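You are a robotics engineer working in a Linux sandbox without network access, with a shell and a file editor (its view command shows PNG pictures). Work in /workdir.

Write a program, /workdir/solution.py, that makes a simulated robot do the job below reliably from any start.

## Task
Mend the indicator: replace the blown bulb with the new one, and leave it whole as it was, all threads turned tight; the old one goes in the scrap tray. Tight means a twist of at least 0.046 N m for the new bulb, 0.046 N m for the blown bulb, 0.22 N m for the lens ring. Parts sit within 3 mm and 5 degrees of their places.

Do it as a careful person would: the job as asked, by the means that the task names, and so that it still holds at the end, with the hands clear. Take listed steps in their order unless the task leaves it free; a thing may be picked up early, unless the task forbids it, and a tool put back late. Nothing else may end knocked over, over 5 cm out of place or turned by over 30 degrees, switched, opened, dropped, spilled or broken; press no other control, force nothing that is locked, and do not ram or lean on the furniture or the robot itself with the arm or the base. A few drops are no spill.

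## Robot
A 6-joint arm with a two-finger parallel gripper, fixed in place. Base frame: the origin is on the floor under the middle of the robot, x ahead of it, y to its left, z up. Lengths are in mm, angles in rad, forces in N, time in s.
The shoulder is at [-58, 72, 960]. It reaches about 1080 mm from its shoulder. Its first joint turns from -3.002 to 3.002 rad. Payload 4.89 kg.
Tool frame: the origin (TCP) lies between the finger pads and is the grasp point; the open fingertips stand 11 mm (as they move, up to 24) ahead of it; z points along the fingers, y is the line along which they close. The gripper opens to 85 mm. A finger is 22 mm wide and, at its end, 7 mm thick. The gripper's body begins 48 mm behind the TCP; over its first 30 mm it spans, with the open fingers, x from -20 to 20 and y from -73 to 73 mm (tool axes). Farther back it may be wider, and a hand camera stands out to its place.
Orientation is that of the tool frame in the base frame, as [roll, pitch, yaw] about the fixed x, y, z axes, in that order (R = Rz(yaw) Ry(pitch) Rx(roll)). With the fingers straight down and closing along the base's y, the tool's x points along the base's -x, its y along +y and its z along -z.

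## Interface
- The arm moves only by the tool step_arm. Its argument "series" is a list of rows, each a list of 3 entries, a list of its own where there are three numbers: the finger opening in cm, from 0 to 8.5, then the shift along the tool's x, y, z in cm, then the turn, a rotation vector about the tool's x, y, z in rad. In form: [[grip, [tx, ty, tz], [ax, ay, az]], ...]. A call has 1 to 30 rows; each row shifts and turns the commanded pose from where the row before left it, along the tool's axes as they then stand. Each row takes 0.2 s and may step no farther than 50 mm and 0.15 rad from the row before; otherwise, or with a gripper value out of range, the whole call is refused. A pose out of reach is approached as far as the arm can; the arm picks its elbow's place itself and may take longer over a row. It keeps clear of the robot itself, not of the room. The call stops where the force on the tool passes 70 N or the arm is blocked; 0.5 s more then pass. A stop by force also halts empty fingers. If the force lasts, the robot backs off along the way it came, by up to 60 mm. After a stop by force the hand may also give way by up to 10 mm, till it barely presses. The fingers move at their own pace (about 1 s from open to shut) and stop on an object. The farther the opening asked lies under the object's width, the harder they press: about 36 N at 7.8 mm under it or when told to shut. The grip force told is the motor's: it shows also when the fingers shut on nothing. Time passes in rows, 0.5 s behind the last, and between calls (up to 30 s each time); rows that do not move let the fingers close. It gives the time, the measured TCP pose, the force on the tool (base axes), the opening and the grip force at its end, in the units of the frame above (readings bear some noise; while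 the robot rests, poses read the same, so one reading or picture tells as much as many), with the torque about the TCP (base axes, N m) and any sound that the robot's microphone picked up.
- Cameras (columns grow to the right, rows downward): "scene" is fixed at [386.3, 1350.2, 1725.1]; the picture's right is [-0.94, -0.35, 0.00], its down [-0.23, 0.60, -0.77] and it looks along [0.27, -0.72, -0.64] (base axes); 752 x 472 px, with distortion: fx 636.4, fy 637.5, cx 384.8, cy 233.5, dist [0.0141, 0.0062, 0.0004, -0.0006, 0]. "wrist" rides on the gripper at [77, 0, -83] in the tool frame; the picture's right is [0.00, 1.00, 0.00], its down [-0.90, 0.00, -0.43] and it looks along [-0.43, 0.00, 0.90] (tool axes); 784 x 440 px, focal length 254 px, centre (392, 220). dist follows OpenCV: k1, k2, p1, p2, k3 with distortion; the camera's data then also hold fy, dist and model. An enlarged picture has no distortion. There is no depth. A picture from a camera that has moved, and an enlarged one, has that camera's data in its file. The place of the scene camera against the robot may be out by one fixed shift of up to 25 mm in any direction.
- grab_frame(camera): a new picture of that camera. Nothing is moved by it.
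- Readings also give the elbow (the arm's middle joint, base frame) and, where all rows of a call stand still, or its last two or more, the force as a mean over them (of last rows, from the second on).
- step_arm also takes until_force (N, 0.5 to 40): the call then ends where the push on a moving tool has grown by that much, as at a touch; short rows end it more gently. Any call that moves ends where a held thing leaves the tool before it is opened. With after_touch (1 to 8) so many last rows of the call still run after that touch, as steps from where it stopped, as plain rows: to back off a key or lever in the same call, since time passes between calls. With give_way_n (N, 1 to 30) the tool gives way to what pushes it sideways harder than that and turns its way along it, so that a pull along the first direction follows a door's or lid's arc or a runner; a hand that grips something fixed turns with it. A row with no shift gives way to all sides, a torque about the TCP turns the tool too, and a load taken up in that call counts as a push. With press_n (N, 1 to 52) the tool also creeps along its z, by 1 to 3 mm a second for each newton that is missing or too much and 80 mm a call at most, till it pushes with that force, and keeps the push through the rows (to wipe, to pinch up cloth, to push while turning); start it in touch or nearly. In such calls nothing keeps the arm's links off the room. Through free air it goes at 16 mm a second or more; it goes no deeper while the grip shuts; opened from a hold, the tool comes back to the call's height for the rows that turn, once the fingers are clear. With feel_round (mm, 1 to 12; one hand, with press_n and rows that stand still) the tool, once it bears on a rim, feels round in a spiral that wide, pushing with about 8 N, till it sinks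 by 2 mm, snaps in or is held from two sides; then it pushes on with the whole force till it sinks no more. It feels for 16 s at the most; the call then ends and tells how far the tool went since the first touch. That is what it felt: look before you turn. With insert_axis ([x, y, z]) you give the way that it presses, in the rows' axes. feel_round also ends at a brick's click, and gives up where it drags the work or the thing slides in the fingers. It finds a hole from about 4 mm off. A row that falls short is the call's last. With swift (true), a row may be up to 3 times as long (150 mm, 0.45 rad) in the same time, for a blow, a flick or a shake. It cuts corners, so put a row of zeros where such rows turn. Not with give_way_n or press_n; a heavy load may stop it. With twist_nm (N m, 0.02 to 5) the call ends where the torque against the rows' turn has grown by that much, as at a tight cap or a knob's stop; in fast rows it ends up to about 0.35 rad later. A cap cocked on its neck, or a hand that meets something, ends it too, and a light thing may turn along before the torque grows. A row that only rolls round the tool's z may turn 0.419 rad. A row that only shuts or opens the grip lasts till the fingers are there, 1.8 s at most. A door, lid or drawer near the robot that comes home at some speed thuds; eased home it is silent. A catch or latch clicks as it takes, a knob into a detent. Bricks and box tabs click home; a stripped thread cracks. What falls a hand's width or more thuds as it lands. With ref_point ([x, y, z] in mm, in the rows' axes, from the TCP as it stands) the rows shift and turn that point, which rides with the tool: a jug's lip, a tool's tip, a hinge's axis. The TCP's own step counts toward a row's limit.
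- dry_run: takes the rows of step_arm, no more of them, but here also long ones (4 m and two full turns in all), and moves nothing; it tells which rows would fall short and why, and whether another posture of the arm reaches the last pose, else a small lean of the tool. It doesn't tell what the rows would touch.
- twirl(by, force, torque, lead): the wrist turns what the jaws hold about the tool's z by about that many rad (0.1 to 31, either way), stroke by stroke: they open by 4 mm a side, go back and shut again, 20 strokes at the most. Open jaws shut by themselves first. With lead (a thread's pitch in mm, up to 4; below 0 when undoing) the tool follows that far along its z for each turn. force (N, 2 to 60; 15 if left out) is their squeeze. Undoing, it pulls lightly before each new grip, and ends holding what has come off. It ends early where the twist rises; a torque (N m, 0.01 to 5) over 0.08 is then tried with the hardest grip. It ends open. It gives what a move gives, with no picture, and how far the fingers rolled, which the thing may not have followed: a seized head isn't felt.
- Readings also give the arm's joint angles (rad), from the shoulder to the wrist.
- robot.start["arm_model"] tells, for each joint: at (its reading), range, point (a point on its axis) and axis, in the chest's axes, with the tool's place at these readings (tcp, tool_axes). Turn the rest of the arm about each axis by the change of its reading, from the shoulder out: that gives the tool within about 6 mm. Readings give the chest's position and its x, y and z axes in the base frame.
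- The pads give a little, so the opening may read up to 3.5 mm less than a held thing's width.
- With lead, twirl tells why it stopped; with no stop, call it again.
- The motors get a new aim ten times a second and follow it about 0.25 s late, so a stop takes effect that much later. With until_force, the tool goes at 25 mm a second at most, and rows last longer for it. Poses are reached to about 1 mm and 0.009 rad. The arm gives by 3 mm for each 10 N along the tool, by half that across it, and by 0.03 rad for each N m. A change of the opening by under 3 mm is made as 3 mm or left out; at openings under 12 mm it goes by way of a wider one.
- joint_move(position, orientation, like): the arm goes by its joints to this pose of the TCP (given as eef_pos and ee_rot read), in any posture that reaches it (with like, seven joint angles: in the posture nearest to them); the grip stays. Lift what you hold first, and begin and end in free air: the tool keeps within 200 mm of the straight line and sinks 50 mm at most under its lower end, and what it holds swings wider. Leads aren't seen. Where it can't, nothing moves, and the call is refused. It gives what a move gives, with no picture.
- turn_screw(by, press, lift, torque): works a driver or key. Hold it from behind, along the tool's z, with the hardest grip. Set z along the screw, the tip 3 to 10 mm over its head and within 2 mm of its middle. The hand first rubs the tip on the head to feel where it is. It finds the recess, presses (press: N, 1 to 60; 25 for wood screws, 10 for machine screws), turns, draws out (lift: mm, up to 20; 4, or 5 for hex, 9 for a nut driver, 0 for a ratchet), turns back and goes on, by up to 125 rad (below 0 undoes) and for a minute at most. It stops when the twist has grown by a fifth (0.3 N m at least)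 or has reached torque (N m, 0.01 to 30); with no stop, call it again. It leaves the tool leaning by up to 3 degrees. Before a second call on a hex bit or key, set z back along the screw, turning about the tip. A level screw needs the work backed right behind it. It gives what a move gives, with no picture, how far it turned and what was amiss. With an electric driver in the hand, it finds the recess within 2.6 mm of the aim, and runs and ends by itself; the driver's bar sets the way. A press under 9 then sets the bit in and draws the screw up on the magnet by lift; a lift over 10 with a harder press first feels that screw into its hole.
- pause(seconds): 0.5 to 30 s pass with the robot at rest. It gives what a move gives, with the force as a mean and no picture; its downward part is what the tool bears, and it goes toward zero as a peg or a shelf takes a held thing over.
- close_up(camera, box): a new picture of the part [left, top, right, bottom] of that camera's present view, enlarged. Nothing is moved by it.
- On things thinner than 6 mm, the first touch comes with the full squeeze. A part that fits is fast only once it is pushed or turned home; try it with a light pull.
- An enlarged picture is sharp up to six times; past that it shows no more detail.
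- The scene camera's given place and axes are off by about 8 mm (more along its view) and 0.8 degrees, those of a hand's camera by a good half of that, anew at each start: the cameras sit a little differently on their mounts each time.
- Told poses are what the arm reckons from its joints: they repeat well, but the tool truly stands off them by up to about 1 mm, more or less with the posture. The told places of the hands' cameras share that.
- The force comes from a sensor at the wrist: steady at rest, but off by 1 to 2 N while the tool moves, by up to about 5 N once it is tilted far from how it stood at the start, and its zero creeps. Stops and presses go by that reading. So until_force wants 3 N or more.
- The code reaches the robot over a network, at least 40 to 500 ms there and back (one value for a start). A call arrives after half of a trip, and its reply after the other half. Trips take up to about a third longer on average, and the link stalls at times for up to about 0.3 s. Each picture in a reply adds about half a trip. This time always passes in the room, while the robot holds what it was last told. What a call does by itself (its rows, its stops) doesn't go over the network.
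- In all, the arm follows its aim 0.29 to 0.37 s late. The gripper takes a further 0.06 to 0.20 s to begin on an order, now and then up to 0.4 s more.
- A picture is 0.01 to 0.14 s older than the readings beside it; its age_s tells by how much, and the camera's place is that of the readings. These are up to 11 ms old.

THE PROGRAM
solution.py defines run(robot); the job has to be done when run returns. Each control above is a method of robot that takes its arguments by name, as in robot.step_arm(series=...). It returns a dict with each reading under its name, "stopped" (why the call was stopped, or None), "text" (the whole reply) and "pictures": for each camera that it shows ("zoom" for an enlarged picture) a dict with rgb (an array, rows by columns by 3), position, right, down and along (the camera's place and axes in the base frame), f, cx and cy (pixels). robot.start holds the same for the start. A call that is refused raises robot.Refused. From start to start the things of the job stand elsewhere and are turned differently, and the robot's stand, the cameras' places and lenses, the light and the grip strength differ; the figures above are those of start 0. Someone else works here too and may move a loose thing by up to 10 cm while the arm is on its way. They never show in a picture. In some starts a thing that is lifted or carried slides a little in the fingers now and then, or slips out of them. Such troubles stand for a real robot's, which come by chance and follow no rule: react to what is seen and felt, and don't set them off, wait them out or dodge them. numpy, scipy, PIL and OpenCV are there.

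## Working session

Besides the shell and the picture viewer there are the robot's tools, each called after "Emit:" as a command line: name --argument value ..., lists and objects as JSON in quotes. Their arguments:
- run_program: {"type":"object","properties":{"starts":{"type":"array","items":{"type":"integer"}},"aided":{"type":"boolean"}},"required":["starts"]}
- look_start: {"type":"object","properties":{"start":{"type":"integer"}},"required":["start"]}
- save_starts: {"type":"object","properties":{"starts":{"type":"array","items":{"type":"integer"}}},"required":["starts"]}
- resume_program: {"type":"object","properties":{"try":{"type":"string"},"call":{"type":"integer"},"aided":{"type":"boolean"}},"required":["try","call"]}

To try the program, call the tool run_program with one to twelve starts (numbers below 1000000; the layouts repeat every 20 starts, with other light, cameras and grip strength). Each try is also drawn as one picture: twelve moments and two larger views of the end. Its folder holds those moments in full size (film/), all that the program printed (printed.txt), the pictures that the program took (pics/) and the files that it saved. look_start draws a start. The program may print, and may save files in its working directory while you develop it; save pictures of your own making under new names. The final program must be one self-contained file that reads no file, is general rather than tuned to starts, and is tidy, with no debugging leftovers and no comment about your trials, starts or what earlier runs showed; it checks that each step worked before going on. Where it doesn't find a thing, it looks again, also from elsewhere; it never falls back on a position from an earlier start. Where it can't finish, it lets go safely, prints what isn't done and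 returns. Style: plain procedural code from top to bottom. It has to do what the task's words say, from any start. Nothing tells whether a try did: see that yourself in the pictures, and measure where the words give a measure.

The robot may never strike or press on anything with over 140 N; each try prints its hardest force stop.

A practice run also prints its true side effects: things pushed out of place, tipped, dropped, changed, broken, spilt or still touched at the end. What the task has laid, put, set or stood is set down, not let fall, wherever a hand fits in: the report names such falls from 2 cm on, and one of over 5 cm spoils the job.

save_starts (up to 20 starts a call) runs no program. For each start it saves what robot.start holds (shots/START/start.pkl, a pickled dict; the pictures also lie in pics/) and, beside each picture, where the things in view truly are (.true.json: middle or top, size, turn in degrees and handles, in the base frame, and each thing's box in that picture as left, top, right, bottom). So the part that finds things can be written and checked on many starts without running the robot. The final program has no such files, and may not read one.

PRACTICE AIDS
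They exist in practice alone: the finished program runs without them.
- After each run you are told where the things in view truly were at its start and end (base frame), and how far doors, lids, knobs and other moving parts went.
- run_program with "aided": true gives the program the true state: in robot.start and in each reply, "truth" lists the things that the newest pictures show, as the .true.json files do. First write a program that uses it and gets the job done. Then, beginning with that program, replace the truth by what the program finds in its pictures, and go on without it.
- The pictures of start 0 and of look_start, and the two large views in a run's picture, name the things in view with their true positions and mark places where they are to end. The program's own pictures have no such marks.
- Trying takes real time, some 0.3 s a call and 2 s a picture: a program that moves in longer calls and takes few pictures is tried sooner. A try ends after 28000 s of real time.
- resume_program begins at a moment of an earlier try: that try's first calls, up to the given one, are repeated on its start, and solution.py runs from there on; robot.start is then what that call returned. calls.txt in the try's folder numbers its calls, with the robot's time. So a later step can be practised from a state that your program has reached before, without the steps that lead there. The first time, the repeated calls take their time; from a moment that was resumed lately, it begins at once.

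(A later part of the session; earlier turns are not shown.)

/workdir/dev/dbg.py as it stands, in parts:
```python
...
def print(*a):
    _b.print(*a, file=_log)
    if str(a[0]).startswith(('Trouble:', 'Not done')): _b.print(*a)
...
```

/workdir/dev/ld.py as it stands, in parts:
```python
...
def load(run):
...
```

Emit:
run_program --starts '[300,301,302,303,304,305,306,307,308,309,310,311]'

```text
start 300: the program ran to its end; ended at 637 s after 236 calls; force stops 0; side effects: none; picture: runs/038_start300/film.png
truly, at the start (base frame, mm): indicator lens middle [700.0, 450.0, 802.0], turned -90.0 degrees; new bulb middle [746.0, 626.0, 751.0], turned 100.0 degrees; lens ring middle [700.0, 450.0, 787.0], turned -90.0 degrees; scrap tray top [720.0, 210.0, 744.0], turned -90.0 degrees; scrap tray middle [720.0, 210.0, 757.0], turned -90.0 degrees
truly, at the end (base frame, mm): indicator lens middle [700.0, 450.0, 802.0], turned -90.0 degrees; lens ring middle [700.0, 450.0, 787.0], turned -134.0 degrees; blown bulb middle [721.0, 213.0, 754.0], turned -122.0 degrees; scrap tray top [720.0, 210.0, 744.0], turned -90.0 degrees; spare holder middle [706.0, 607.0, 754.0], turned -112.0 degrees; scrap tray middle [720.0, 210.0, 757.0], turned -90.0 degrees; leaflet middle [990.0, 514.0, 873.0], turned -103.0 degrees
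The indicator is mended, and the blown bulb is in the scrap tray.

start 301: the program ran to its end; ended at 625 s after 242 calls; force stops 0; side effects: none; picture: runs/038_start301/film.png
truly, at the start (base frame, mm): indicator lens middle [650.0, 400.0, 802.0], turned -90.0 degrees; new bulb middle [619.0, 494.0, 751.0], turned -126.0 degrees; lens ring middle [650.0, 400.0, 787.0], turned -90.0 degrees; scrap tray top [670.0, 160.0, 744.0], turned -90.0 degrees
truly, at the end (base frame, mm): indicator lens middle [650.0, 400.0, 802.0], turned -89.0 degrees; lens ring middle [650.0, 400.0, 787.0], turned -137.0 degrees; blown bulb middle [670.0, 156.0, 754.0], turned 129.0 degrees; scrap tray top [670.0, 160.0, 744.0], turned -90.0 degrees; spare holder middle [660.0, 590.0, 754.0], turned -90.0 degrees; leaflet middle [903.0, 320.0, 873.0], turned -95.0 degrees; scrap tray middle [670.0, 160.0, 757.0], turned -90.0 degrees
The indicator is mended, and the blown bulb is in the scrap tray.

start 302: the program ran to its end; ended at 508 s after 217 calls; force stops 0; side effects: none; picture: runs/038_start302/film.png
truly, at the start (base frame, mm): indicator lens middle [750.0, 350.0, 802.0], turned -90.0 degrees; new bulb middle [644.0, 376.0, 750.0], turned 25.0 degrees; lens ring middle [750.0, 350.0, 787.0], turned -90.0 degrees; scrap tray top [770.0, 110.0, 744.0], turned -90.0 degrees; scrap tray middle [770.0, 110.0, 757.0], turned -90.0 degrees
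truly, at the end (base frame, mm): indicator lens middle [750.0, 350.0, 802.0], turned -87.0 degrees; lens ring middle [750.0, 350.0, 787.0], turned -136.0 degrees; blown bulb middle [772.0, 106.0, 754.0], turned 133.0 degrees; scrap tray top [770.0, 110.0, 744.0], turned -90.0 degrees; spare holder middle [760.0, 540.0, 754.0], turned -90.0 degrees; scrap tray middle [770.0, 110.0, 757.0], turned -90.0 degrees; leaflet middle [1056.0, 362.0, 873.0], turned -87.0 degrees
The indicator is mended, and the blown bulb is in the scrap tray.

start 303: the program ran to its end; ended at 663 s after 251 calls; force stops 0; side effects: none; picture: runs/038_start303/film.png
truly, at the start (base frame, mm): indicator lens middle [700.0, 300.0, 802.0], turned -90.0 degrees; new bulb middle [802.0, 410.0, 751.0], turned -152.0 degrees; lens ring middle [700.0, 300.0, 787.0], turned -90.0 degrees; scrap tray top [720.0, 60.0, 744.0], turned -90.0 degrees; scrap tray middle [720.0, 60.0, 757.0], turned -90.0 degrees
truly, at the end (base frame, mm): indicator lens middle [700.0, 300.0, 802.0], turned -89.0 degrees; lens ring middle [700.0, 300.0, 787.0], turned -106.0 degrees; blown bulb middle [722.0, 58.0, 754.0], turned 137.0 degrees; scrap tray top [720.0, 60.0, 744.0], turned -90.0 degrees; spare holder middle [710.0, 490.0, 754.0], turned -90.0 degrees; scrap tray middle [720.0, 60.0, 757.0], turned -90.0 degrees; leaflet middle [993.0, 294.0, 873.0], turned -85.0 degrees
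Trouble: the lens is no longer where it was seen
The indicator is mended, and the blown bulb is in the scrap tray.

start 304: the program ran to its end; ended at 569 s after 212 calls; force stops 0; side effects: none; picture: runs/038_start304/film.png
truly, at the start (base frame, mm): indicator lens middle [700.0, 450.0, 802.0], turned -90.0 degrees; new bulb middle [603.0, 571.0, 751.0], turned 175.0 degrees; lens ring middle [700.0, 450.0, 787.0], turned -90.0 degrees; scrap tray top [720.0, 210.0, 744.0], turned -90.0 degrees; scrap tray middle [720.0, 210.0, 757.0], turned -90.0 degrees
truly, at the end (base frame, mm): indicator lens middle [700.0, 450.0, 802.0], turned -90.0 degrees; lens ring middle [700.0, 450.0, 787.0], turned -136.0 degrees; blown bulb middle [722.0, 213.0, 754.0], turned -123.0 degrees; scrap tray top [720.0, 210.0, 744.0], turned -90.0 degrees; spare holder middle [710.0, 640.0, 754.0], turned -90.0 degrees; leaflet middle [952.0, 376.0, 873.0], turned -72.0 degrees; scrap tray middle [720.0, 210.0, 757.0], turned -90.0 degrees
The indicator is mended, and the blown bulb is in the scrap tray.

start 305: the program ran to its end; ended at 574 s after 243 calls; force stops 0; side effects: none; picture: runs/038_start305/film.png
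truly, at the start (base frame, mm): indicator lens middle [250.0, 750.0, 802.0], turned 0.0 degrees; new bulb middle [-16.0, 812.0, 751.0], turned -6.0 degrees; lens ring middle [250.0, 750.0, 787.0], turned 0.0 degrees; scrap tray top [490.0, 770.0, 744.0], turned 0.0 degrees; scrap tray middle [490.0, 770.0, 757.0], turned 0.0 degrees
truly, at the end (base frame, mm): indicator lens middle [251.0, 750.0, 802.0], turned 0.0 degrees; lens ring middle [250.0, 750.0, 787.0], turned -88.0 degrees; blown bulb middle [486.0, 766.0, 754.0], turned 27.0 degrees; scrap tray top [490.0, 770.0, 744.0], turned 0.0 degrees; spare holder middle [60.0, 760.0, 754.0], turned 0.0 degrees; leaflet middle [192.0, 1010.0, 873.0], turned -3.0 degrees; scrap tray middle [490.0, 770.0, 757.0], turned 0.0 degrees
The indicator is mended, and the blown bulb is in the scrap tray.

start 306: the program ran to its end; ended at 556 s after 237 calls; force stops 0; side effects: none; picture: runs/038_start306/film.png
truly, at the start (base frame, mm): indicator lens middle [750.0, 450.0, 802.0], turned -90.0 degrees; new bulb middle [836.0, 653.0, 751.0], turned 4.0 degrees; lens ring middle [750.0, 450.0, 787.0], turned -90.0 degrees; scrap tray top [770.0, 210.0, 744.0], turned -90.0 degrees
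truly, at the end (base frame, mm): indicator lens middle [750.0, 450.0, 802.0], turned -90.0 degrees; lens ring middle [750.0, 450.0, 787.0], turned -136.0 degrees; blown bulb middle [771.0, 210.0, 754.0], turned -136.0 degrees; scrap tray top [770.0, 210.0, 744.0], turned -90.0 degrees; spare holder middle [788.0, 645.0, 754.0], turned -54.0 degrees; scrap tray middle [770.0, 210.0, 757.0], turned -90.0 degrees; leaflet middle [1032.0, 528.0, 873.0], turned -85.0 degrees
The indicator is mended, and the blown bulb is in the scrap tray.

start 307: the program ran to its end; ended at 542 s after 239 calls; force stops 0; side effects: none; picture: runs/038_start307/film.png
truly, at the start (base frame, mm): indicator lens middle [650.0, 500.0, 802.0], turned -90.0 degrees; new bulb middle [557.0, 482.0, 751.0], turned -66.0 degrees; lens ring middle [650.0, 500.0, 787.0], turned -90.0 degrees; scrap tray top [670.0, 260.0, 744.0], turned -90.0 degrees; scrap tray middle [670.0, 260.0, 757.0], turned -90.0 degrees
truly, at the end (base frame, mm): indicator lens middle [651.0, 500.0, 802.0], turned -90.0 degrees; lens ring middle [650.0, 500.0, 787.0], turned -61.0 degrees; blown bulb middle [670.0, 256.0, 754.0], turned -122.0 degrees; scrap tray top [670.0, 260.0, 744.0], turned -90.0 degrees; spare holder middle [660.0, 690.0, 754.0], turned -90.0 degrees; scrap tray middle [670.0, 260.0, 757.0], turned -90.0 degrees; leaflet middle [947.0, 370.0, 873.0], turned -82.0 degrees
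The indicator is mended, and the blown bulb is in the scrap tray.

start 308: the program ran to its end; ended at 534 s after 227 calls; force stops 0; side effects: none; picture: runs/038_start308/film.png
truly, at the start (base frame, mm): indicator lens middle [650.0, 300.0, 802.0], turned -90.0 degrees; new bulb middle [568.0, 402.0, 751.0], turned 14.0 degrees; lens ring middle [650.0, 300.0, 787.0], turned -90.0 degrees; scrap tray top [670.0, 60.0, 744.0], turned -90.0 degrees; spare holder middle [660.0, 490.0, 754.0], turned -90.0 degrees
truly, at the end (base frame, mm): indicator lens middle [650.0, 300.0, 802.0], turned -90.0 degrees; lens ring middle [650.0, 300.0, 787.0], turned -122.0 degrees; blown bulb middle [672.0, 62.0, 754.0], turned -137.0 degrees; scrap tray top [670.0, 60.0, 744.0], turned -90.0 degrees; spare holder middle [660.0, 490.0, 754.0], turned -90.0 degrees; leaflet middle [931.0, 295.0, 873.0], turned -75.0 degrees; scrap tray middle [670.0, 60.0, 757.0], turned -90.0 degrees
Trouble: the lens ring is no longer where it was seen
The indicator is mended, and the blown bulb is in the scrap tray.

start 309: the program ran to its end; ended at 539 s after 238 calls; force stops 0; side effects: none; picture: runs/038_start309/film.png
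truly, at the start (base frame, mm): indicator lens middle [600.0, 350.0, 802.0], turned -90.0 degrees; new bulb middle [501.0, 419.0, 755.0], turned -114.0 degrees; lens ring middle [600.0, 350.0, 787.0], turned -90.0 degrees; scrap tray top [620.0, 110.0, 744.0], turned -90.0 degrees; spare holder middle [501.0, 454.0, 754.0], turned -90.0 degrees; scrap tray middle [620.0, 110.0, 757.0], turned -90.0 degrees; leaflet middle [869.0, 389.0, 873.0], turned -84.0 degrees
truly, at the end (base frame, mm): indicator lens middle [600.0, 350.0, 802.0], turned -90.0 degrees; lens ring middle [600.0, 350.0, 787.0], turned -106.0 degrees; blown bulb middle [623.0, 112.0, 754.0], turned -131.0 degrees; scrap tray top [620.0, 110.0, 744.0], turned -90.0 degrees; spare holder middle [501.0, 454.0, 754.0], turned -90.0 degrees; leaflet middle [869.0, 389.0, 873.0], turned -84.0 degrees; scrap tray middle [620.0, 110.0, 757.0], turned -90.0 degrees
The indicator is mended, and the blown bulb is in the scrap tray.

start 310: the program ran to its end; ended at 550 s after 226 calls; force stops 0; side effects: none; picture: runs/038_start310/film.png
truly, at the start (base frame, mm): indicator lens middle [750.0, 300.0, 802.0], turned -90.0 degrees; new bulb middle [683.0, 422.0, 751.0], turned 173.0 degrees; lens ring middle [750.0, 300.0, 787.0], turned -90.0 degrees; scrap tray top [770.0, 60.0, 744.0], turned -90.0 degrees; scrap tray middle [770.0, 60.0, 757.0], turned -90.0 degrees
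truly, at the end (base frame, mm): indicator lens middle [751.0, 300.0, 802.0], turned -88.0 degrees; lens ring middle [750.0, 300.0, 787.0], turned -117.0 degrees; blown bulb middle [770.0, 58.0, 754.0], turned 134.0 degrees; scrap tray top [770.0, 60.0, 744.0], turned -90.0 degrees; leaflet middle [980.0, 360.0, 873.0], turned -93.0 degrees; spare holder middle [760.0, 490.0, 754.0], turned -90.0 degrees; scrap tray middle [770.0, 60.0, 757.0], turned -90.0 degrees
Trouble: the lens is no longer where it was seen
The indicator is mended, and the blown bulb is in the scrap tray.

start 311: the program ran to its end; ended at 515 s after 215 calls; force stops 0; side effects: none; picture: runs/038_start311/film.png
truly, at the start (base frame, mm): indicator lens middle [700.0, 400.0, 802.0], turned -90.0 degrees; new bulb middle [627.0, 587.0, 751.0], turned 131.0 degrees; lens ring middle [700.0, 400.0, 787.0], turned -90.0 degrees; scrap tray top [720.0, 160.0, 744.0], turned -90.0 degrees
truly, at the end (base frame, mm): indicator lens middle [701.0, 400.0, 802.0], turned -90.0 degrees; lens ring middle [700.0, 400.0, 787.0], turned -120.0 degrees; blown bulb middle [724.0, 159.0, 754.0], turned -127.0 degrees; scrap tray top [720.0, 160.0, 744.0], turned -90.0 degrees; spare holder middle [710.0, 590.0, 754.0], turned -90.0 degrees; scrap tray middle [720.0, 160.0, 757.0], turned -90.0 degrees; leaflet middle [997.0, 289.0, 873.0], turned -80.0 degrees
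The indicator is mended, and the blown bulb is in the scrap tray.
```

Emit:
run_program --starts '[312,313,314,315,316,317,318,319,326,329,332,345]'

```text
start 312: the program ran to its end; ended at 635 s after 240 calls; force stops 0; side effects: none; picture: runs/039_start312/film.png
truly, at the start (base frame, mm): indicator lens middle [650.0, 350.0, 802.0], turned -90.0 degrees; new bulb middle [579.0, 403.0, 756.0], turned -153.0 degrees; lens ring middle [650.0, 350.0, 787.0], turned -90.0 degrees; scrap tray top [670.0, 110.0, 744.0], turned -90.0 degrees; scrap tray middle [670.0, 110.0, 757.0], turned -90.0 degrees
truly, at the end (base frame, mm): indicator lens middle [650.0, 350.0, 802.0], turned -90.0 degrees; lens ring middle [650.0, 350.0, 787.0], turned -122.0 degrees; blown bulb middle [671.0, 112.0, 754.0], turned -130.0 degrees; scrap tray top [670.0, 110.0, 744.0], turned -90.0 degrees; spare holder middle [660.0, 540.0, 754.0], turned -90.0 degrees; leaflet middle [893.0, 464.0, 873.0], turned -107.0 degrees; scrap tray middle [670.0, 110.0, 757.0], turned -90.0 degrees
The indicator is mended, and the blown bulb is in the scrap tray.

start 313: the program ran to its end; ended at 508 s after 211 calls; force stops 0; side effects: none; picture: runs/039_start313/film.png
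truly, at the start (base frame, mm): indicator lens middle [700.0, 350.0, 802.0], turned -90.0 degrees; new bulb middle [813.0, 430.0, 751.0], turned 57.0 degrees; lens ring middle [700.0, 350.0, 787.0], turned -90.0 degrees; scrap tray top [720.0, 110.0, 744.0], turned -90.0 degrees; scrap tray middle [720.0, 110.0, 757.0], turned -90.0 degrees
truly, at the end (base frame, mm): indicator lens middle [700.0, 350.0, 802.0], turned -90.0 degrees; lens ring middle [700.0, 350.0, 787.0], turned -121.0 degrees; blown bulb middle [720.0, 113.0, 754.0], turned -128.0 degrees; scrap tray top [720.0, 110.0, 744.0], turned -90.0 degrees; spare holder middle [710.0, 540.0, 754.0], turned -90.0 degrees; scrap tray middle [720.0, 110.0, 757.0], turned -90.0 degrees; leaflet middle [1023.0, 418.0, 873.0], turned -93.0 degrees
The indicator is mended, and the blown bulb is in the scrap tray.

start 314: the program ran to its end; ended at 531 s after 213 calls; force stops 0; side effects: none; picture: runs/039_start314/film.png
truly, at the start (base frame, mm): indicator lens middle [650.0, 450.0, 802.0], turned -90.0 degrees; new bulb middle [588.0, 560.0, 751.0], turned 89.0 degrees; lens ring middle [650.0, 450.0, 787.0], turned -90.0 degrees; scrap tray top [670.0, 210.0, 744.0], turned -90.0 degrees
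truly, at the end (base frame, mm): indicator lens middle [650.0, 450.0, 802.0], turned -90.0 degrees; lens ring middle [650.0, 450.0, 787.0], turned -134.0 degrees; blown bulb middle [667.0, 214.0, 755.0], turned -130.0 degrees; scrap tray top [670.0, 210.0, 744.0], turned -90.0 degrees; leaflet middle [869.0, 522.0, 873.0], turned -81.0 degrees; spare holder middle [660.0, 640.0, 754.0], turned -90.0 degrees; scrap tray middle [670.0, 210.0, 757.0], turned -90.0 degrees
The indicator is mended, and the blown bulb is in the scrap tray.

start 315: the program ran to its end; ended at 656 s after 269 calls; force stops 0; side effects: none; picture: runs/039_start315/film.png
truly, at the start (base frame, mm): indicator lens middle [700.0, 300.0, 802.0], turned -90.0 degrees; new bulb middle [656.0, 570.0, 751.0], turned -84.0 degrees; lens ring middle [700.0, 300.0, 787.0], turned -90.0 degrees; scrap tray top [720.0, 60.0, 744.0], turned -90.0 degrees
truly, at the end (base frame, mm): indicator lens middle [700.0, 300.0, 802.0], turned -70.0 degrees; lens ring middle [700.0, 300.0, 787.0], turned -116.0 degrees; blown bulb middle [729.0, 60.0, 755.0], turned -134.0 degrees; scrap tray top [720.0, 60.0, 744.0], turned -90.0 degrees; spare holder middle [710.0, 490.0, 754.0], turned -90.0 degrees; leaflet middle [944.0, 416.0, 873.0], turned -99.0 degrees; scrap tray middle [720.0, 60.0, 757.0], turned -90.0 degrees
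Trouble: the lens slipped out of the fingers
The indicator is mended, and the blown bulb is in the scrap tray.

start 316: the program ran to its end; ended at 555 s after 237 calls; force stops 0; side effects: none; picture: runs/039_start316/film.png
truly, at the start (base frame, mm): indicator lens middle [700.0, 450.0, 802.0], turned -90.0 degrees; new bulb middle [807.0, 628.0, 750.0], turned 159.0 degrees; lens ring middle [700.0, 450.0, 787.0], turned -90.0 degrees; scrap tray top [720.0, 210.0, 744.0], turned -90.0 degrees
truly, at the end (base frame, mm): indicator lens middle [700.0, 450.0, 802.0], turned -90.0 degrees; lens ring middle [700.0, 450.0, 787.0], turned -135.0 degrees; blown bulb middle [725.0, 212.0, 755.0], turned -127.0 degrees; scrap tray top [720.0, 210.0, 744.0], turned -90.0 degrees; spare holder middle [709.0, 639.0, 754.0], turned -99.0 degrees; leaflet middle [955.0, 380.0, 873.0], turned -73.0 degrees; scrap tray middle [720.0, 210.0, 757.0], turned -90.0 degrees
The indicator is mended, and the blown bulb is in the scrap tray.

start 317: the program ran to its end; ended at 558 s after 237 calls; force stops 0; side effects: none; picture: runs/039_start317/film.png
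truly, at the start (base frame, mm): indicator lens middle [650.0, 350.0, 802.0], turned -90.0 degrees; new bulb middle [721.0, 430.0, 751.0], turned 139.0 degrees; lens ring middle [650.0, 350.0, 787.0], turned -90.0 degrees; scrap tray top [670.0, 110.0, 744.0], turned -90.0 degrees
truly, at the end (base frame, mm): indicator lens middle [651.0, 350.0, 802.0], turned -90.0 degrees; lens ring middle [650.0, 350.0, 787.0], turned -122.0 degrees; blown bulb middle [671.0, 113.0, 754.0], turned -133.0 degrees; scrap tray top [670.0, 110.0, 744.0], turned -90.0 degrees; spare holder middle [660.0, 540.0, 754.0], turned -90.0 degrees; leaflet middle [925.0, 393.0, 873.0], turned -92.0 degrees; scrap tray middle [670.0, 110.0, 757.0], turned -90.0 degrees
The indicator is mended, and the blown bulb is in the scrap tray.

start 318: the program ran to its end; ended at 603 s after 215 calls; force stops 0; side effects: none; picture: runs/039_start318/film.png
truly, at the start (base frame, mm): indicator lens middle [800.0, 350.0, 802.0], turned -90.0 degrees; new bulb middle [803.0, 613.0, 751.0], turned 109.0 degrees; lens ring middle [800.0, 350.0, 787.0], turned -90.0 degrees; scrap tray top [820.0, 110.0, 744.0], turned -90.0 degrees
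truly, at the end (base frame, mm): indicator lens middle [801.0, 350.0, 802.0], turned -90.0 degrees; lens ring middle [800.0, 350.0, 787.0], turned -123.0 degrees; blown bulb middle [817.0, 106.0, 754.0], turned 143.0 degrees; scrap tray top [820.0, 110.0, 744.0], turned -90.0 degrees; spare holder middle [810.0, 540.0, 754.0], turned -90.0 degrees; scrap tray middle [820.0, 110.0, 757.0], turned -90.0 degrees; leaflet middle [1101.0, 304.0, 873.0], turned -100.0 degrees
The indicator is mended, and the blown bulb is in the scrap tray.

start 319: the program ran to its end; ended at 600 s after 222 calls; force stops 0; side effects: none; picture: runs/039_start319/film.png
truly, at the start (base frame, mm): indicator lens middle [700.0, 300.0, 802.0], turned -90.0 degrees; new bulb middle [632.0, 379.0, 750.0], turned 98.0 degrees; lens ring middle [700.0, 300.0, 787.0], turned -90.0 degrees; scrap tray top [720.0, 60.0, 744.0], turned -90.0 degrees; scrap tray middle [720.0, 60.0, 757.0], turned -90.0 degrees
truly, at the end (base frame, mm): indicator lens middle [700.0, 300.0, 802.0], turned -88.0 degrees; lens ring middle [700.0, 300.0, 787.0], turned -120.0 degrees; blown bulb middle [721.0, 62.0, 754.0], turned -134.0 degrees; scrap tray top [720.0, 60.0, 744.0], turned -90.0 degrees; spare holder middle [710.0, 490.0, 754.0], turned -90.0 degrees; leaflet middle [970.0, 304.0, 873.0], turned -97.0 degrees; scrap tray middle [720.0, 60.0, 757.0], turned -90.0 degrees
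Trouble: the lens is no longer where it was seen
The indicator is mended, and the blown bulb is in the scrap tray.

start 326: the program ran to its end; ended at 534 s after 235 calls; force stops 0; side effects: none; picture: runs/039_start326/film.png
truly, at the start (base frame, mm): indicator lens middle [750.0, 450.0, 802.0], turned -90.0 degrees; new bulb middle [836.0, 653.0, 751.0], turned 4.0 degrees; lens ring middle [750.0, 450.0, 787.0], turned -90.0 degrees; scrap tray top [770.0, 210.0, 744.0], turned -90.0 degrees
truly, at the end (base frame, mm): indicator lens middle [750.0, 450.0, 802.0], turned -89.0 degrees; lens ring middle [750.0, 450.0, 787.0], turned -134.0 degrees; blown bulb middle [771.0, 206.0, 754.0], turned 125.0 degrees; scrap tray top [770.0, 210.0, 744.0], turned -90.0 degrees; spare holder middle [788.0, 645.0, 754.0], turned -54.0 degrees; scrap tray middle [770.0, 210.0, 757.0], turned -90.0 degrees; leaflet middle [1032.0, 528.0, 873.0], turned -85.0 degrees
The indicator is mended, and the blown bulb is in the scrap tray.

start 329: the program ran to its end; ended at 624 s after 242 calls; force stops 0; side effects: none; picture: runs/039_start329/film.png
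truly, at the start (base frame, mm): indicator lens middle [600.0, 350.0, 802.0], turned -90.0 degrees; new bulb middle [501.0, 419.0, 755.0], turned -114.0 degrees; lens ring middle [600.0, 350.0, 787.0], turned -90.0 degrees; scrap tray top [620.0, 110.0, 744.0], turned -90.0 degrees; scrap tray middle [620.0, 110.0, 757.0], turned -90.0 degrees; spare holder middle [501.0, 454.0, 754.0], turned -90.0 degrees
truly, at the end (base frame, mm): indicator lens middle [601.0, 350.0, 802.0], turned -90.0 degrees; lens ring middle [600.0, 350.0, 787.0], turned -122.0 degrees; blown bulb middle [624.0, 112.0, 754.0], turned -132.0 degrees; scrap tray top [620.0, 110.0, 744.0], turned -90.0 degrees; spare holder middle [501.0, 454.0, 754.0], turned -90.0 degrees; leaflet middle [869.0, 389.0, 873.0], turned -84.0 degrees; scrap tray middle [620.0, 110.0, 757.0], turned -90.0 degrees
The indicator is mended, and the blown bulb is in the scrap tray.

start 332: the program ran to its end; ended at 595 s after 239 calls; force stops 0; side effects: none; picture: runs/039_start332/film.png
truly, at the start (base frame, mm): indicator lens middle [650.0, 350.0, 802.0], turned -90.0 degrees; new bulb middle [579.0, 403.0, 756.0], turned -153.0 degrees; lens ring middle [650.0, 350.0, 787.0], turned -90.0 degrees; scrap tray top [670.0, 110.0, 744.0], turned -90.0 degrees; scrap tray middle [670.0, 110.0, 757.0], turned -90.0 degrees
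truly, at the end (base frame, mm): indicator lens middle [650.0, 351.0, 802.0], turned -90.0 degrees; lens ring middle [650.0, 350.0, 787.0], turned -121.0 degrees; blown bulb middle [670.0, 109.0, 754.0], turned 126.0 degrees; scrap tray top [670.0, 110.0, 744.0], turned -90.0 degrees; spare holder middle [660.0, 540.0, 754.0], turned -90.0 degrees; leaflet middle [893.0, 464.0, 873.0], turned -107.0 degrees; scrap tray middle [670.0, 110.0, 757.0], turned -90.0 degrees
The indicator is mended, and the blown bulb is in the scrap tray.

start 345: the program ran to its end; ended at 553 s after 240 calls; force stops 0; side effects: none; picture: runs/039_start345/film.png
truly, at the start (base frame, mm): indicator lens middle [250.0, 750.0, 802.0], turned 0.0 degrees; new bulb middle [-16.0, 812.0, 751.0], turned -6.0 degrees; lens ring middle [250.0, 750.0, 787.0], turned 0.0 degrees; scrap tray top [490.0, 770.0, 744.0], turned 0.0 degrees; spare holder middle [60.0, 760.0, 754.0], turned 0.0 degrees
truly, at the end (base frame, mm): indicator lens middle [250.0, 750.0, 802.0], turned 1.0 degrees; lens ring middle [250.0, 750.0, 787.0], turned 1.0 degrees; blown bulb middle [494.0, 769.0, 755.0], turned -102.0 degrees; scrap tray top [490.0, 770.0, 744.0], turned 0.0 degrees; spare holder middle [60.0, 760.0, 754.0], turned 0.0 degrees; leaflet middle [192.0, 1010.0, 873.0], turned -3.0 degrees; scrap tray middle [490.0, 770.0, 757.0], turned 0.0 degrees
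The indicator is mended, and the blown bulb is in the scrap tray.
```

```bash
cd /workdir; head -5 runs/038_start300/calls.txt; grep -n -i "twist\|torque" runs/038_start300/calls.txt | head; ls runs/038_start300/pics | tail -24
```

```text
1 1.7 s step_arm
2 5.4 s step_arm
3 5.8 s grab_frame
4 8.2 s step_arm
5 8.7 s close_up
186_zoom.json
186_zoom.png
188_zoom.json
188_zoom.png
191_zoom.json
191_zoom.png
195_zoom.json
195_zoom.png
210_zoom.json
210_zoom.png
212_zoom.json
212_zoom.png
216_zoom.json
216_zoom.png
218_wrist.json
218_wrist.png
220_zoom.json
220_zoom.png
222_zoom.json
222_zoom.png
225_zoom.json
225_zoom.png
229_zoom.json
229_zoom.png
```

```bash
cd /workdir && md5sum solution.py runs/038_start300/solution.py runs/039_start345/solution.py; cat runs/038_start300/pics/218_wrist.json | head -c 900; echo; for d in runs/038_* runs/039_*; do echo "$d: $(ls $d/pics/*_wrist.png | xargs -n1 basename | cut -c1-3 | tr '\n' ' ') | $(tr '\n' ';' < $d/printed.txt | cut -c1-130)"; done
```

```text
08c0d7e44b51bb41e2ab7c2358f4ffa6  solution.py
08c0d7e44b51bb41e2ab7c2358f4ffa6  runs/038_start300/solution.py
08c0d7e44b51bb41e2ab7c2358f4ffa6  runs/039_start345/solution.py
{"position": [593.0, 416.1, 1102.3], "right": [-0.45, 0.893, 0.0026], "down": [0.8055, 0.4047, 0.4328], "along": [0.3854, 0.1969, -0.9015], "f": 254.5, "cx": 392.0, "cy": 220.0, "age_s": 0.035}
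runs/038_start300: 000 004 022 067 085 106 110 141 183 218  | The indicator is mended, and the blown bulb is in the scrap tray.;
runs/038_start301: 000 002 020 064 081 103 108 136 184 218  | The indicator is mended, and the blown bulb is in the scrap tray.;
runs/038_start302: 000 004 022 067 084 107 111 161 195  | The indicator is mended, and the blown bulb is in the scrap tray.;
runs/038_start303: 000 002 020 064 081 103 108 139 181 198 232  | Trouble: the lens is no longer where it was seen;The indicator is mended, and the blown bulb is in the scrap tray.;
runs/038_start304: 000 002 020 066 084 104 109 153 188  | The indicator is mended, and the blown bulb is in the scrap tray.;
runs/038_start305: 000 003 021 067 084 107 111 142 188 221  | The indicator is mended, and the blown bulb is in the scrap tray.;
runs/038_start306: 000 004 022 066 082 103 108 138 182 216  | The indicator is mended, and the blown bulb is in the scrap tray.;
runs/038_start307: 000 002 020 066 082 104 108 138 181 216  | The indicator is mended, and the blown bulb is in the scrap tray.;
runs/038_start308: 000 002 020 064 081 102 107 149 183 207  | Trouble: the lens ring is no longer where it was seen;The indicator is mended, and the blown bulb is in the scrap tray.;
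runs/038_start309: 000 003 021 066 083 104 109 140 183 217  | The indicator is mended, and the blown bulb is in the scrap tray.;
runs/038_start310: 000 004 022 066 082 106 111 154 171 205  | Trouble: the lens is no longer where it was seen;The indicator is mended, and the blown bulb is in the scrap tray.;
runs/038_start311: 000 002 020 066 083 104 109 157 192  | The indicator is mended, and the blown bulb is in the scrap tray.;
runs/039_start312: 000 003 022 068 085 108 112 141 186 221  | The indicator is mended, and the blown bulb is in the scrap tray.;
runs/039_start313: 000 002 020 064 082 104 109 154 189  | The indicator is mended, and the blown bulb is in the scrap tray.;
runs/039_start314: 000 004 022 066 083 104 109 154 189  | The indicator is mended, and the blown bulb is in the scrap tray.;
runs/039_start315: 000 002 020 065 078 089 115 135 140 169 213 247  | Trouble: the lens slipped out of the fingers;The indicator is mended, and the blown bulb is in the scrap tray.;
runs/039_start316: 000 002 020 066 083 104 109 138 183 217  | The indicator is mended, and the blown bulb is in the scrap tray.;
runs/039_start317: 000 002 020 064 082 103 107 135 182 217  | The indicator is mended, and the blown bulb is in the scrap tray.;
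runs/039_start318: 000 002 021 066 084 107 112 159 194  | The indicator is mended, and the blown bulb is in the scrap tray.;
runs/039_start319: 000 002 020 065 081 102 107 152 169 202  | Trouble: the lens is no longer where it was seen;The indicator is mended, and the blown bulb is in the scrap tray.;
runs/039_start326: 000 002 020 064 081 104 109 137 182 215  | The indicator is mended, and the blown bulb is in the scrap tray.;
runs/039_start329: 000 002 020 066 084 105 109 142 187 221  | The indicator is mended, and the blown bulb is in the scrap tray.;
runs/039_start332: 000 003 022 067 083 107 112 141 185 218  | The indicator is mended, and the blown bulb is in the scrap tray.;
runs/039_start345: 000 004 022 067 084 106 110 141 187 222  | The indicator is mended, and the blown bulb is in the scrap tray.;
```

View /workdir/runs/039_start315/film.png

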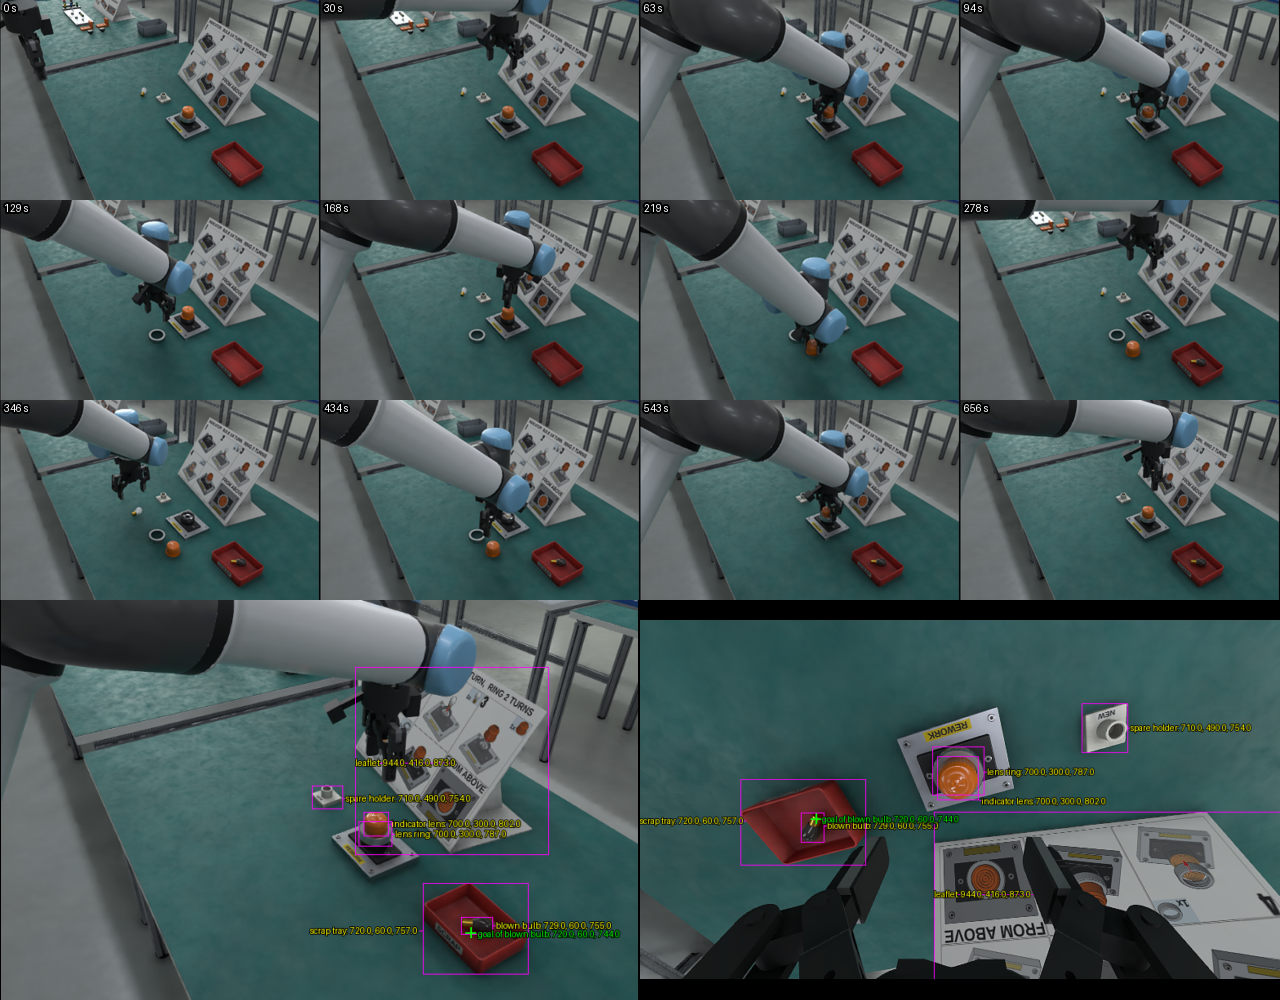

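```bash
cd /workdir && cat > dev/socket_check.py <<'EOF'
import glob, json, os, cv2, numpy as np
where = {0:(700,450),1:(650,400),2:(750,350),3:(700,300),4:(700,450),5:(250,750),6:(750,450),7:(650,500),8:(650,300),9:(600,350),
         10:(750,300),11:(700,400),12:(650,350),13:(700,350),14:(650,450),15:(700,300),16:(700,450),17:(650,350),18:(800,350),19:(700,300)}
tiles = []
for d in sorted(glob.glob('runs/038_*') + glob.glob('runs/039_*')):
    n = int(d[-3:]); files = sorted(glob.glob(d + '/pics/*_wrist.png'))
    f = files[-3 if n == 308 else -2]
    c = json.load(open(f[:-3] + 'json')); p = np.array([*where[n % 20], 790.0]) - c['position']
    u, v = [int(c['f'] * (p @ c[a]) / (p @ c['along']) + c[k]) for a, k in (('right', 'cx'), ('down', 'cy'))]
    t = cv2.resize(cv2.imread(f)[v - 42:v + 42, u - 42:u + 42], (200, 200), interpolation=cv2.INTER_CUBIC)
    cv2.putText(t, str(n), (3, 16), 0, 0.55, (0, 255, 255), 2); tiles.append(t)
cv2.imwrite('data/socket_check.png', np.vstack([np.hstack(tiles[i:i + 6]) for i in range(0, 24, 6)]))
EOF
python3 dev/socket_check.py; python3 - <<'EOF'
import re, glob
b, r = [], []
for f in sorted(glob.glob('/workdir/runs/03[5-7]_*/log.txt')):
    for m in re.finditer(r'takes_twist (new bulb|lens ring) -> True .* T(\S+)', open(f).read()):
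        (b if m[1] == 'new bulb' else r).append(float(m[2]))
print('bulb', len(b), min(b), max(b), 'ring', len(r), min(r), max(r))
EOF
```

```text
bulb 32 0.15 0.43 ring 32 0.35 0.85
```

View /workdir/data/socket_check.png

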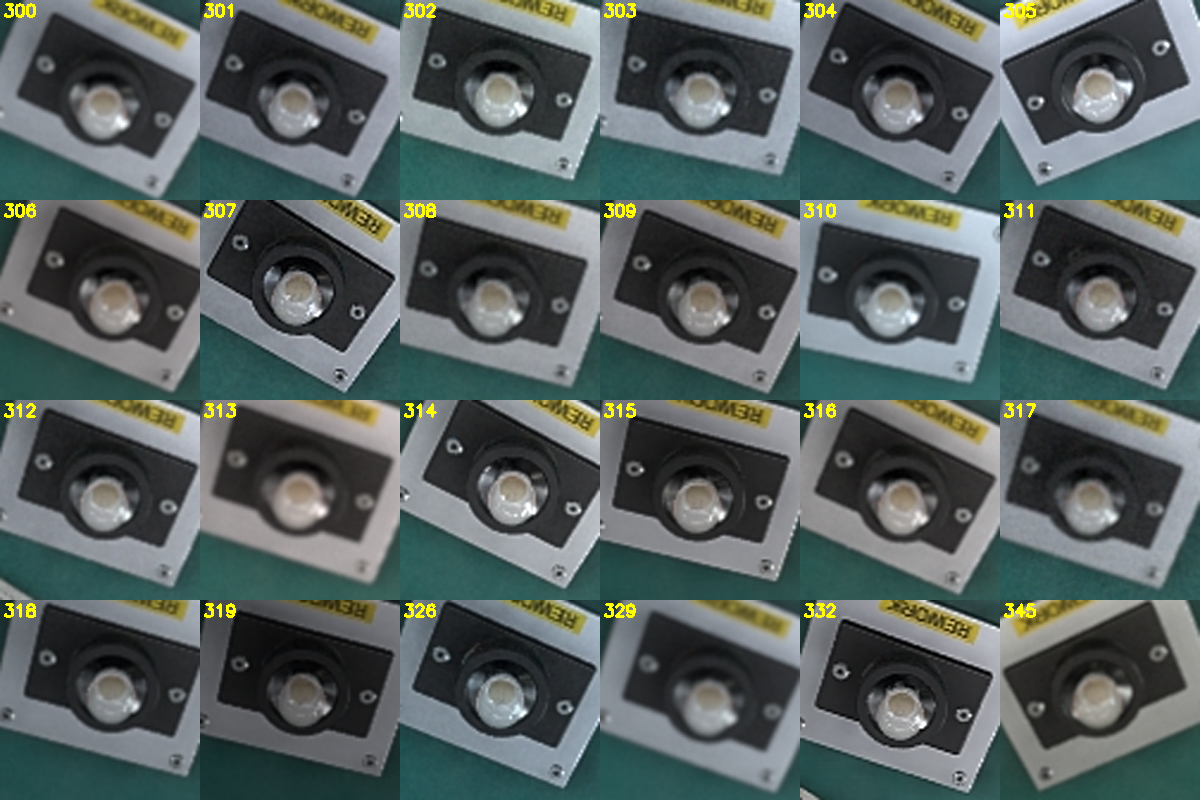

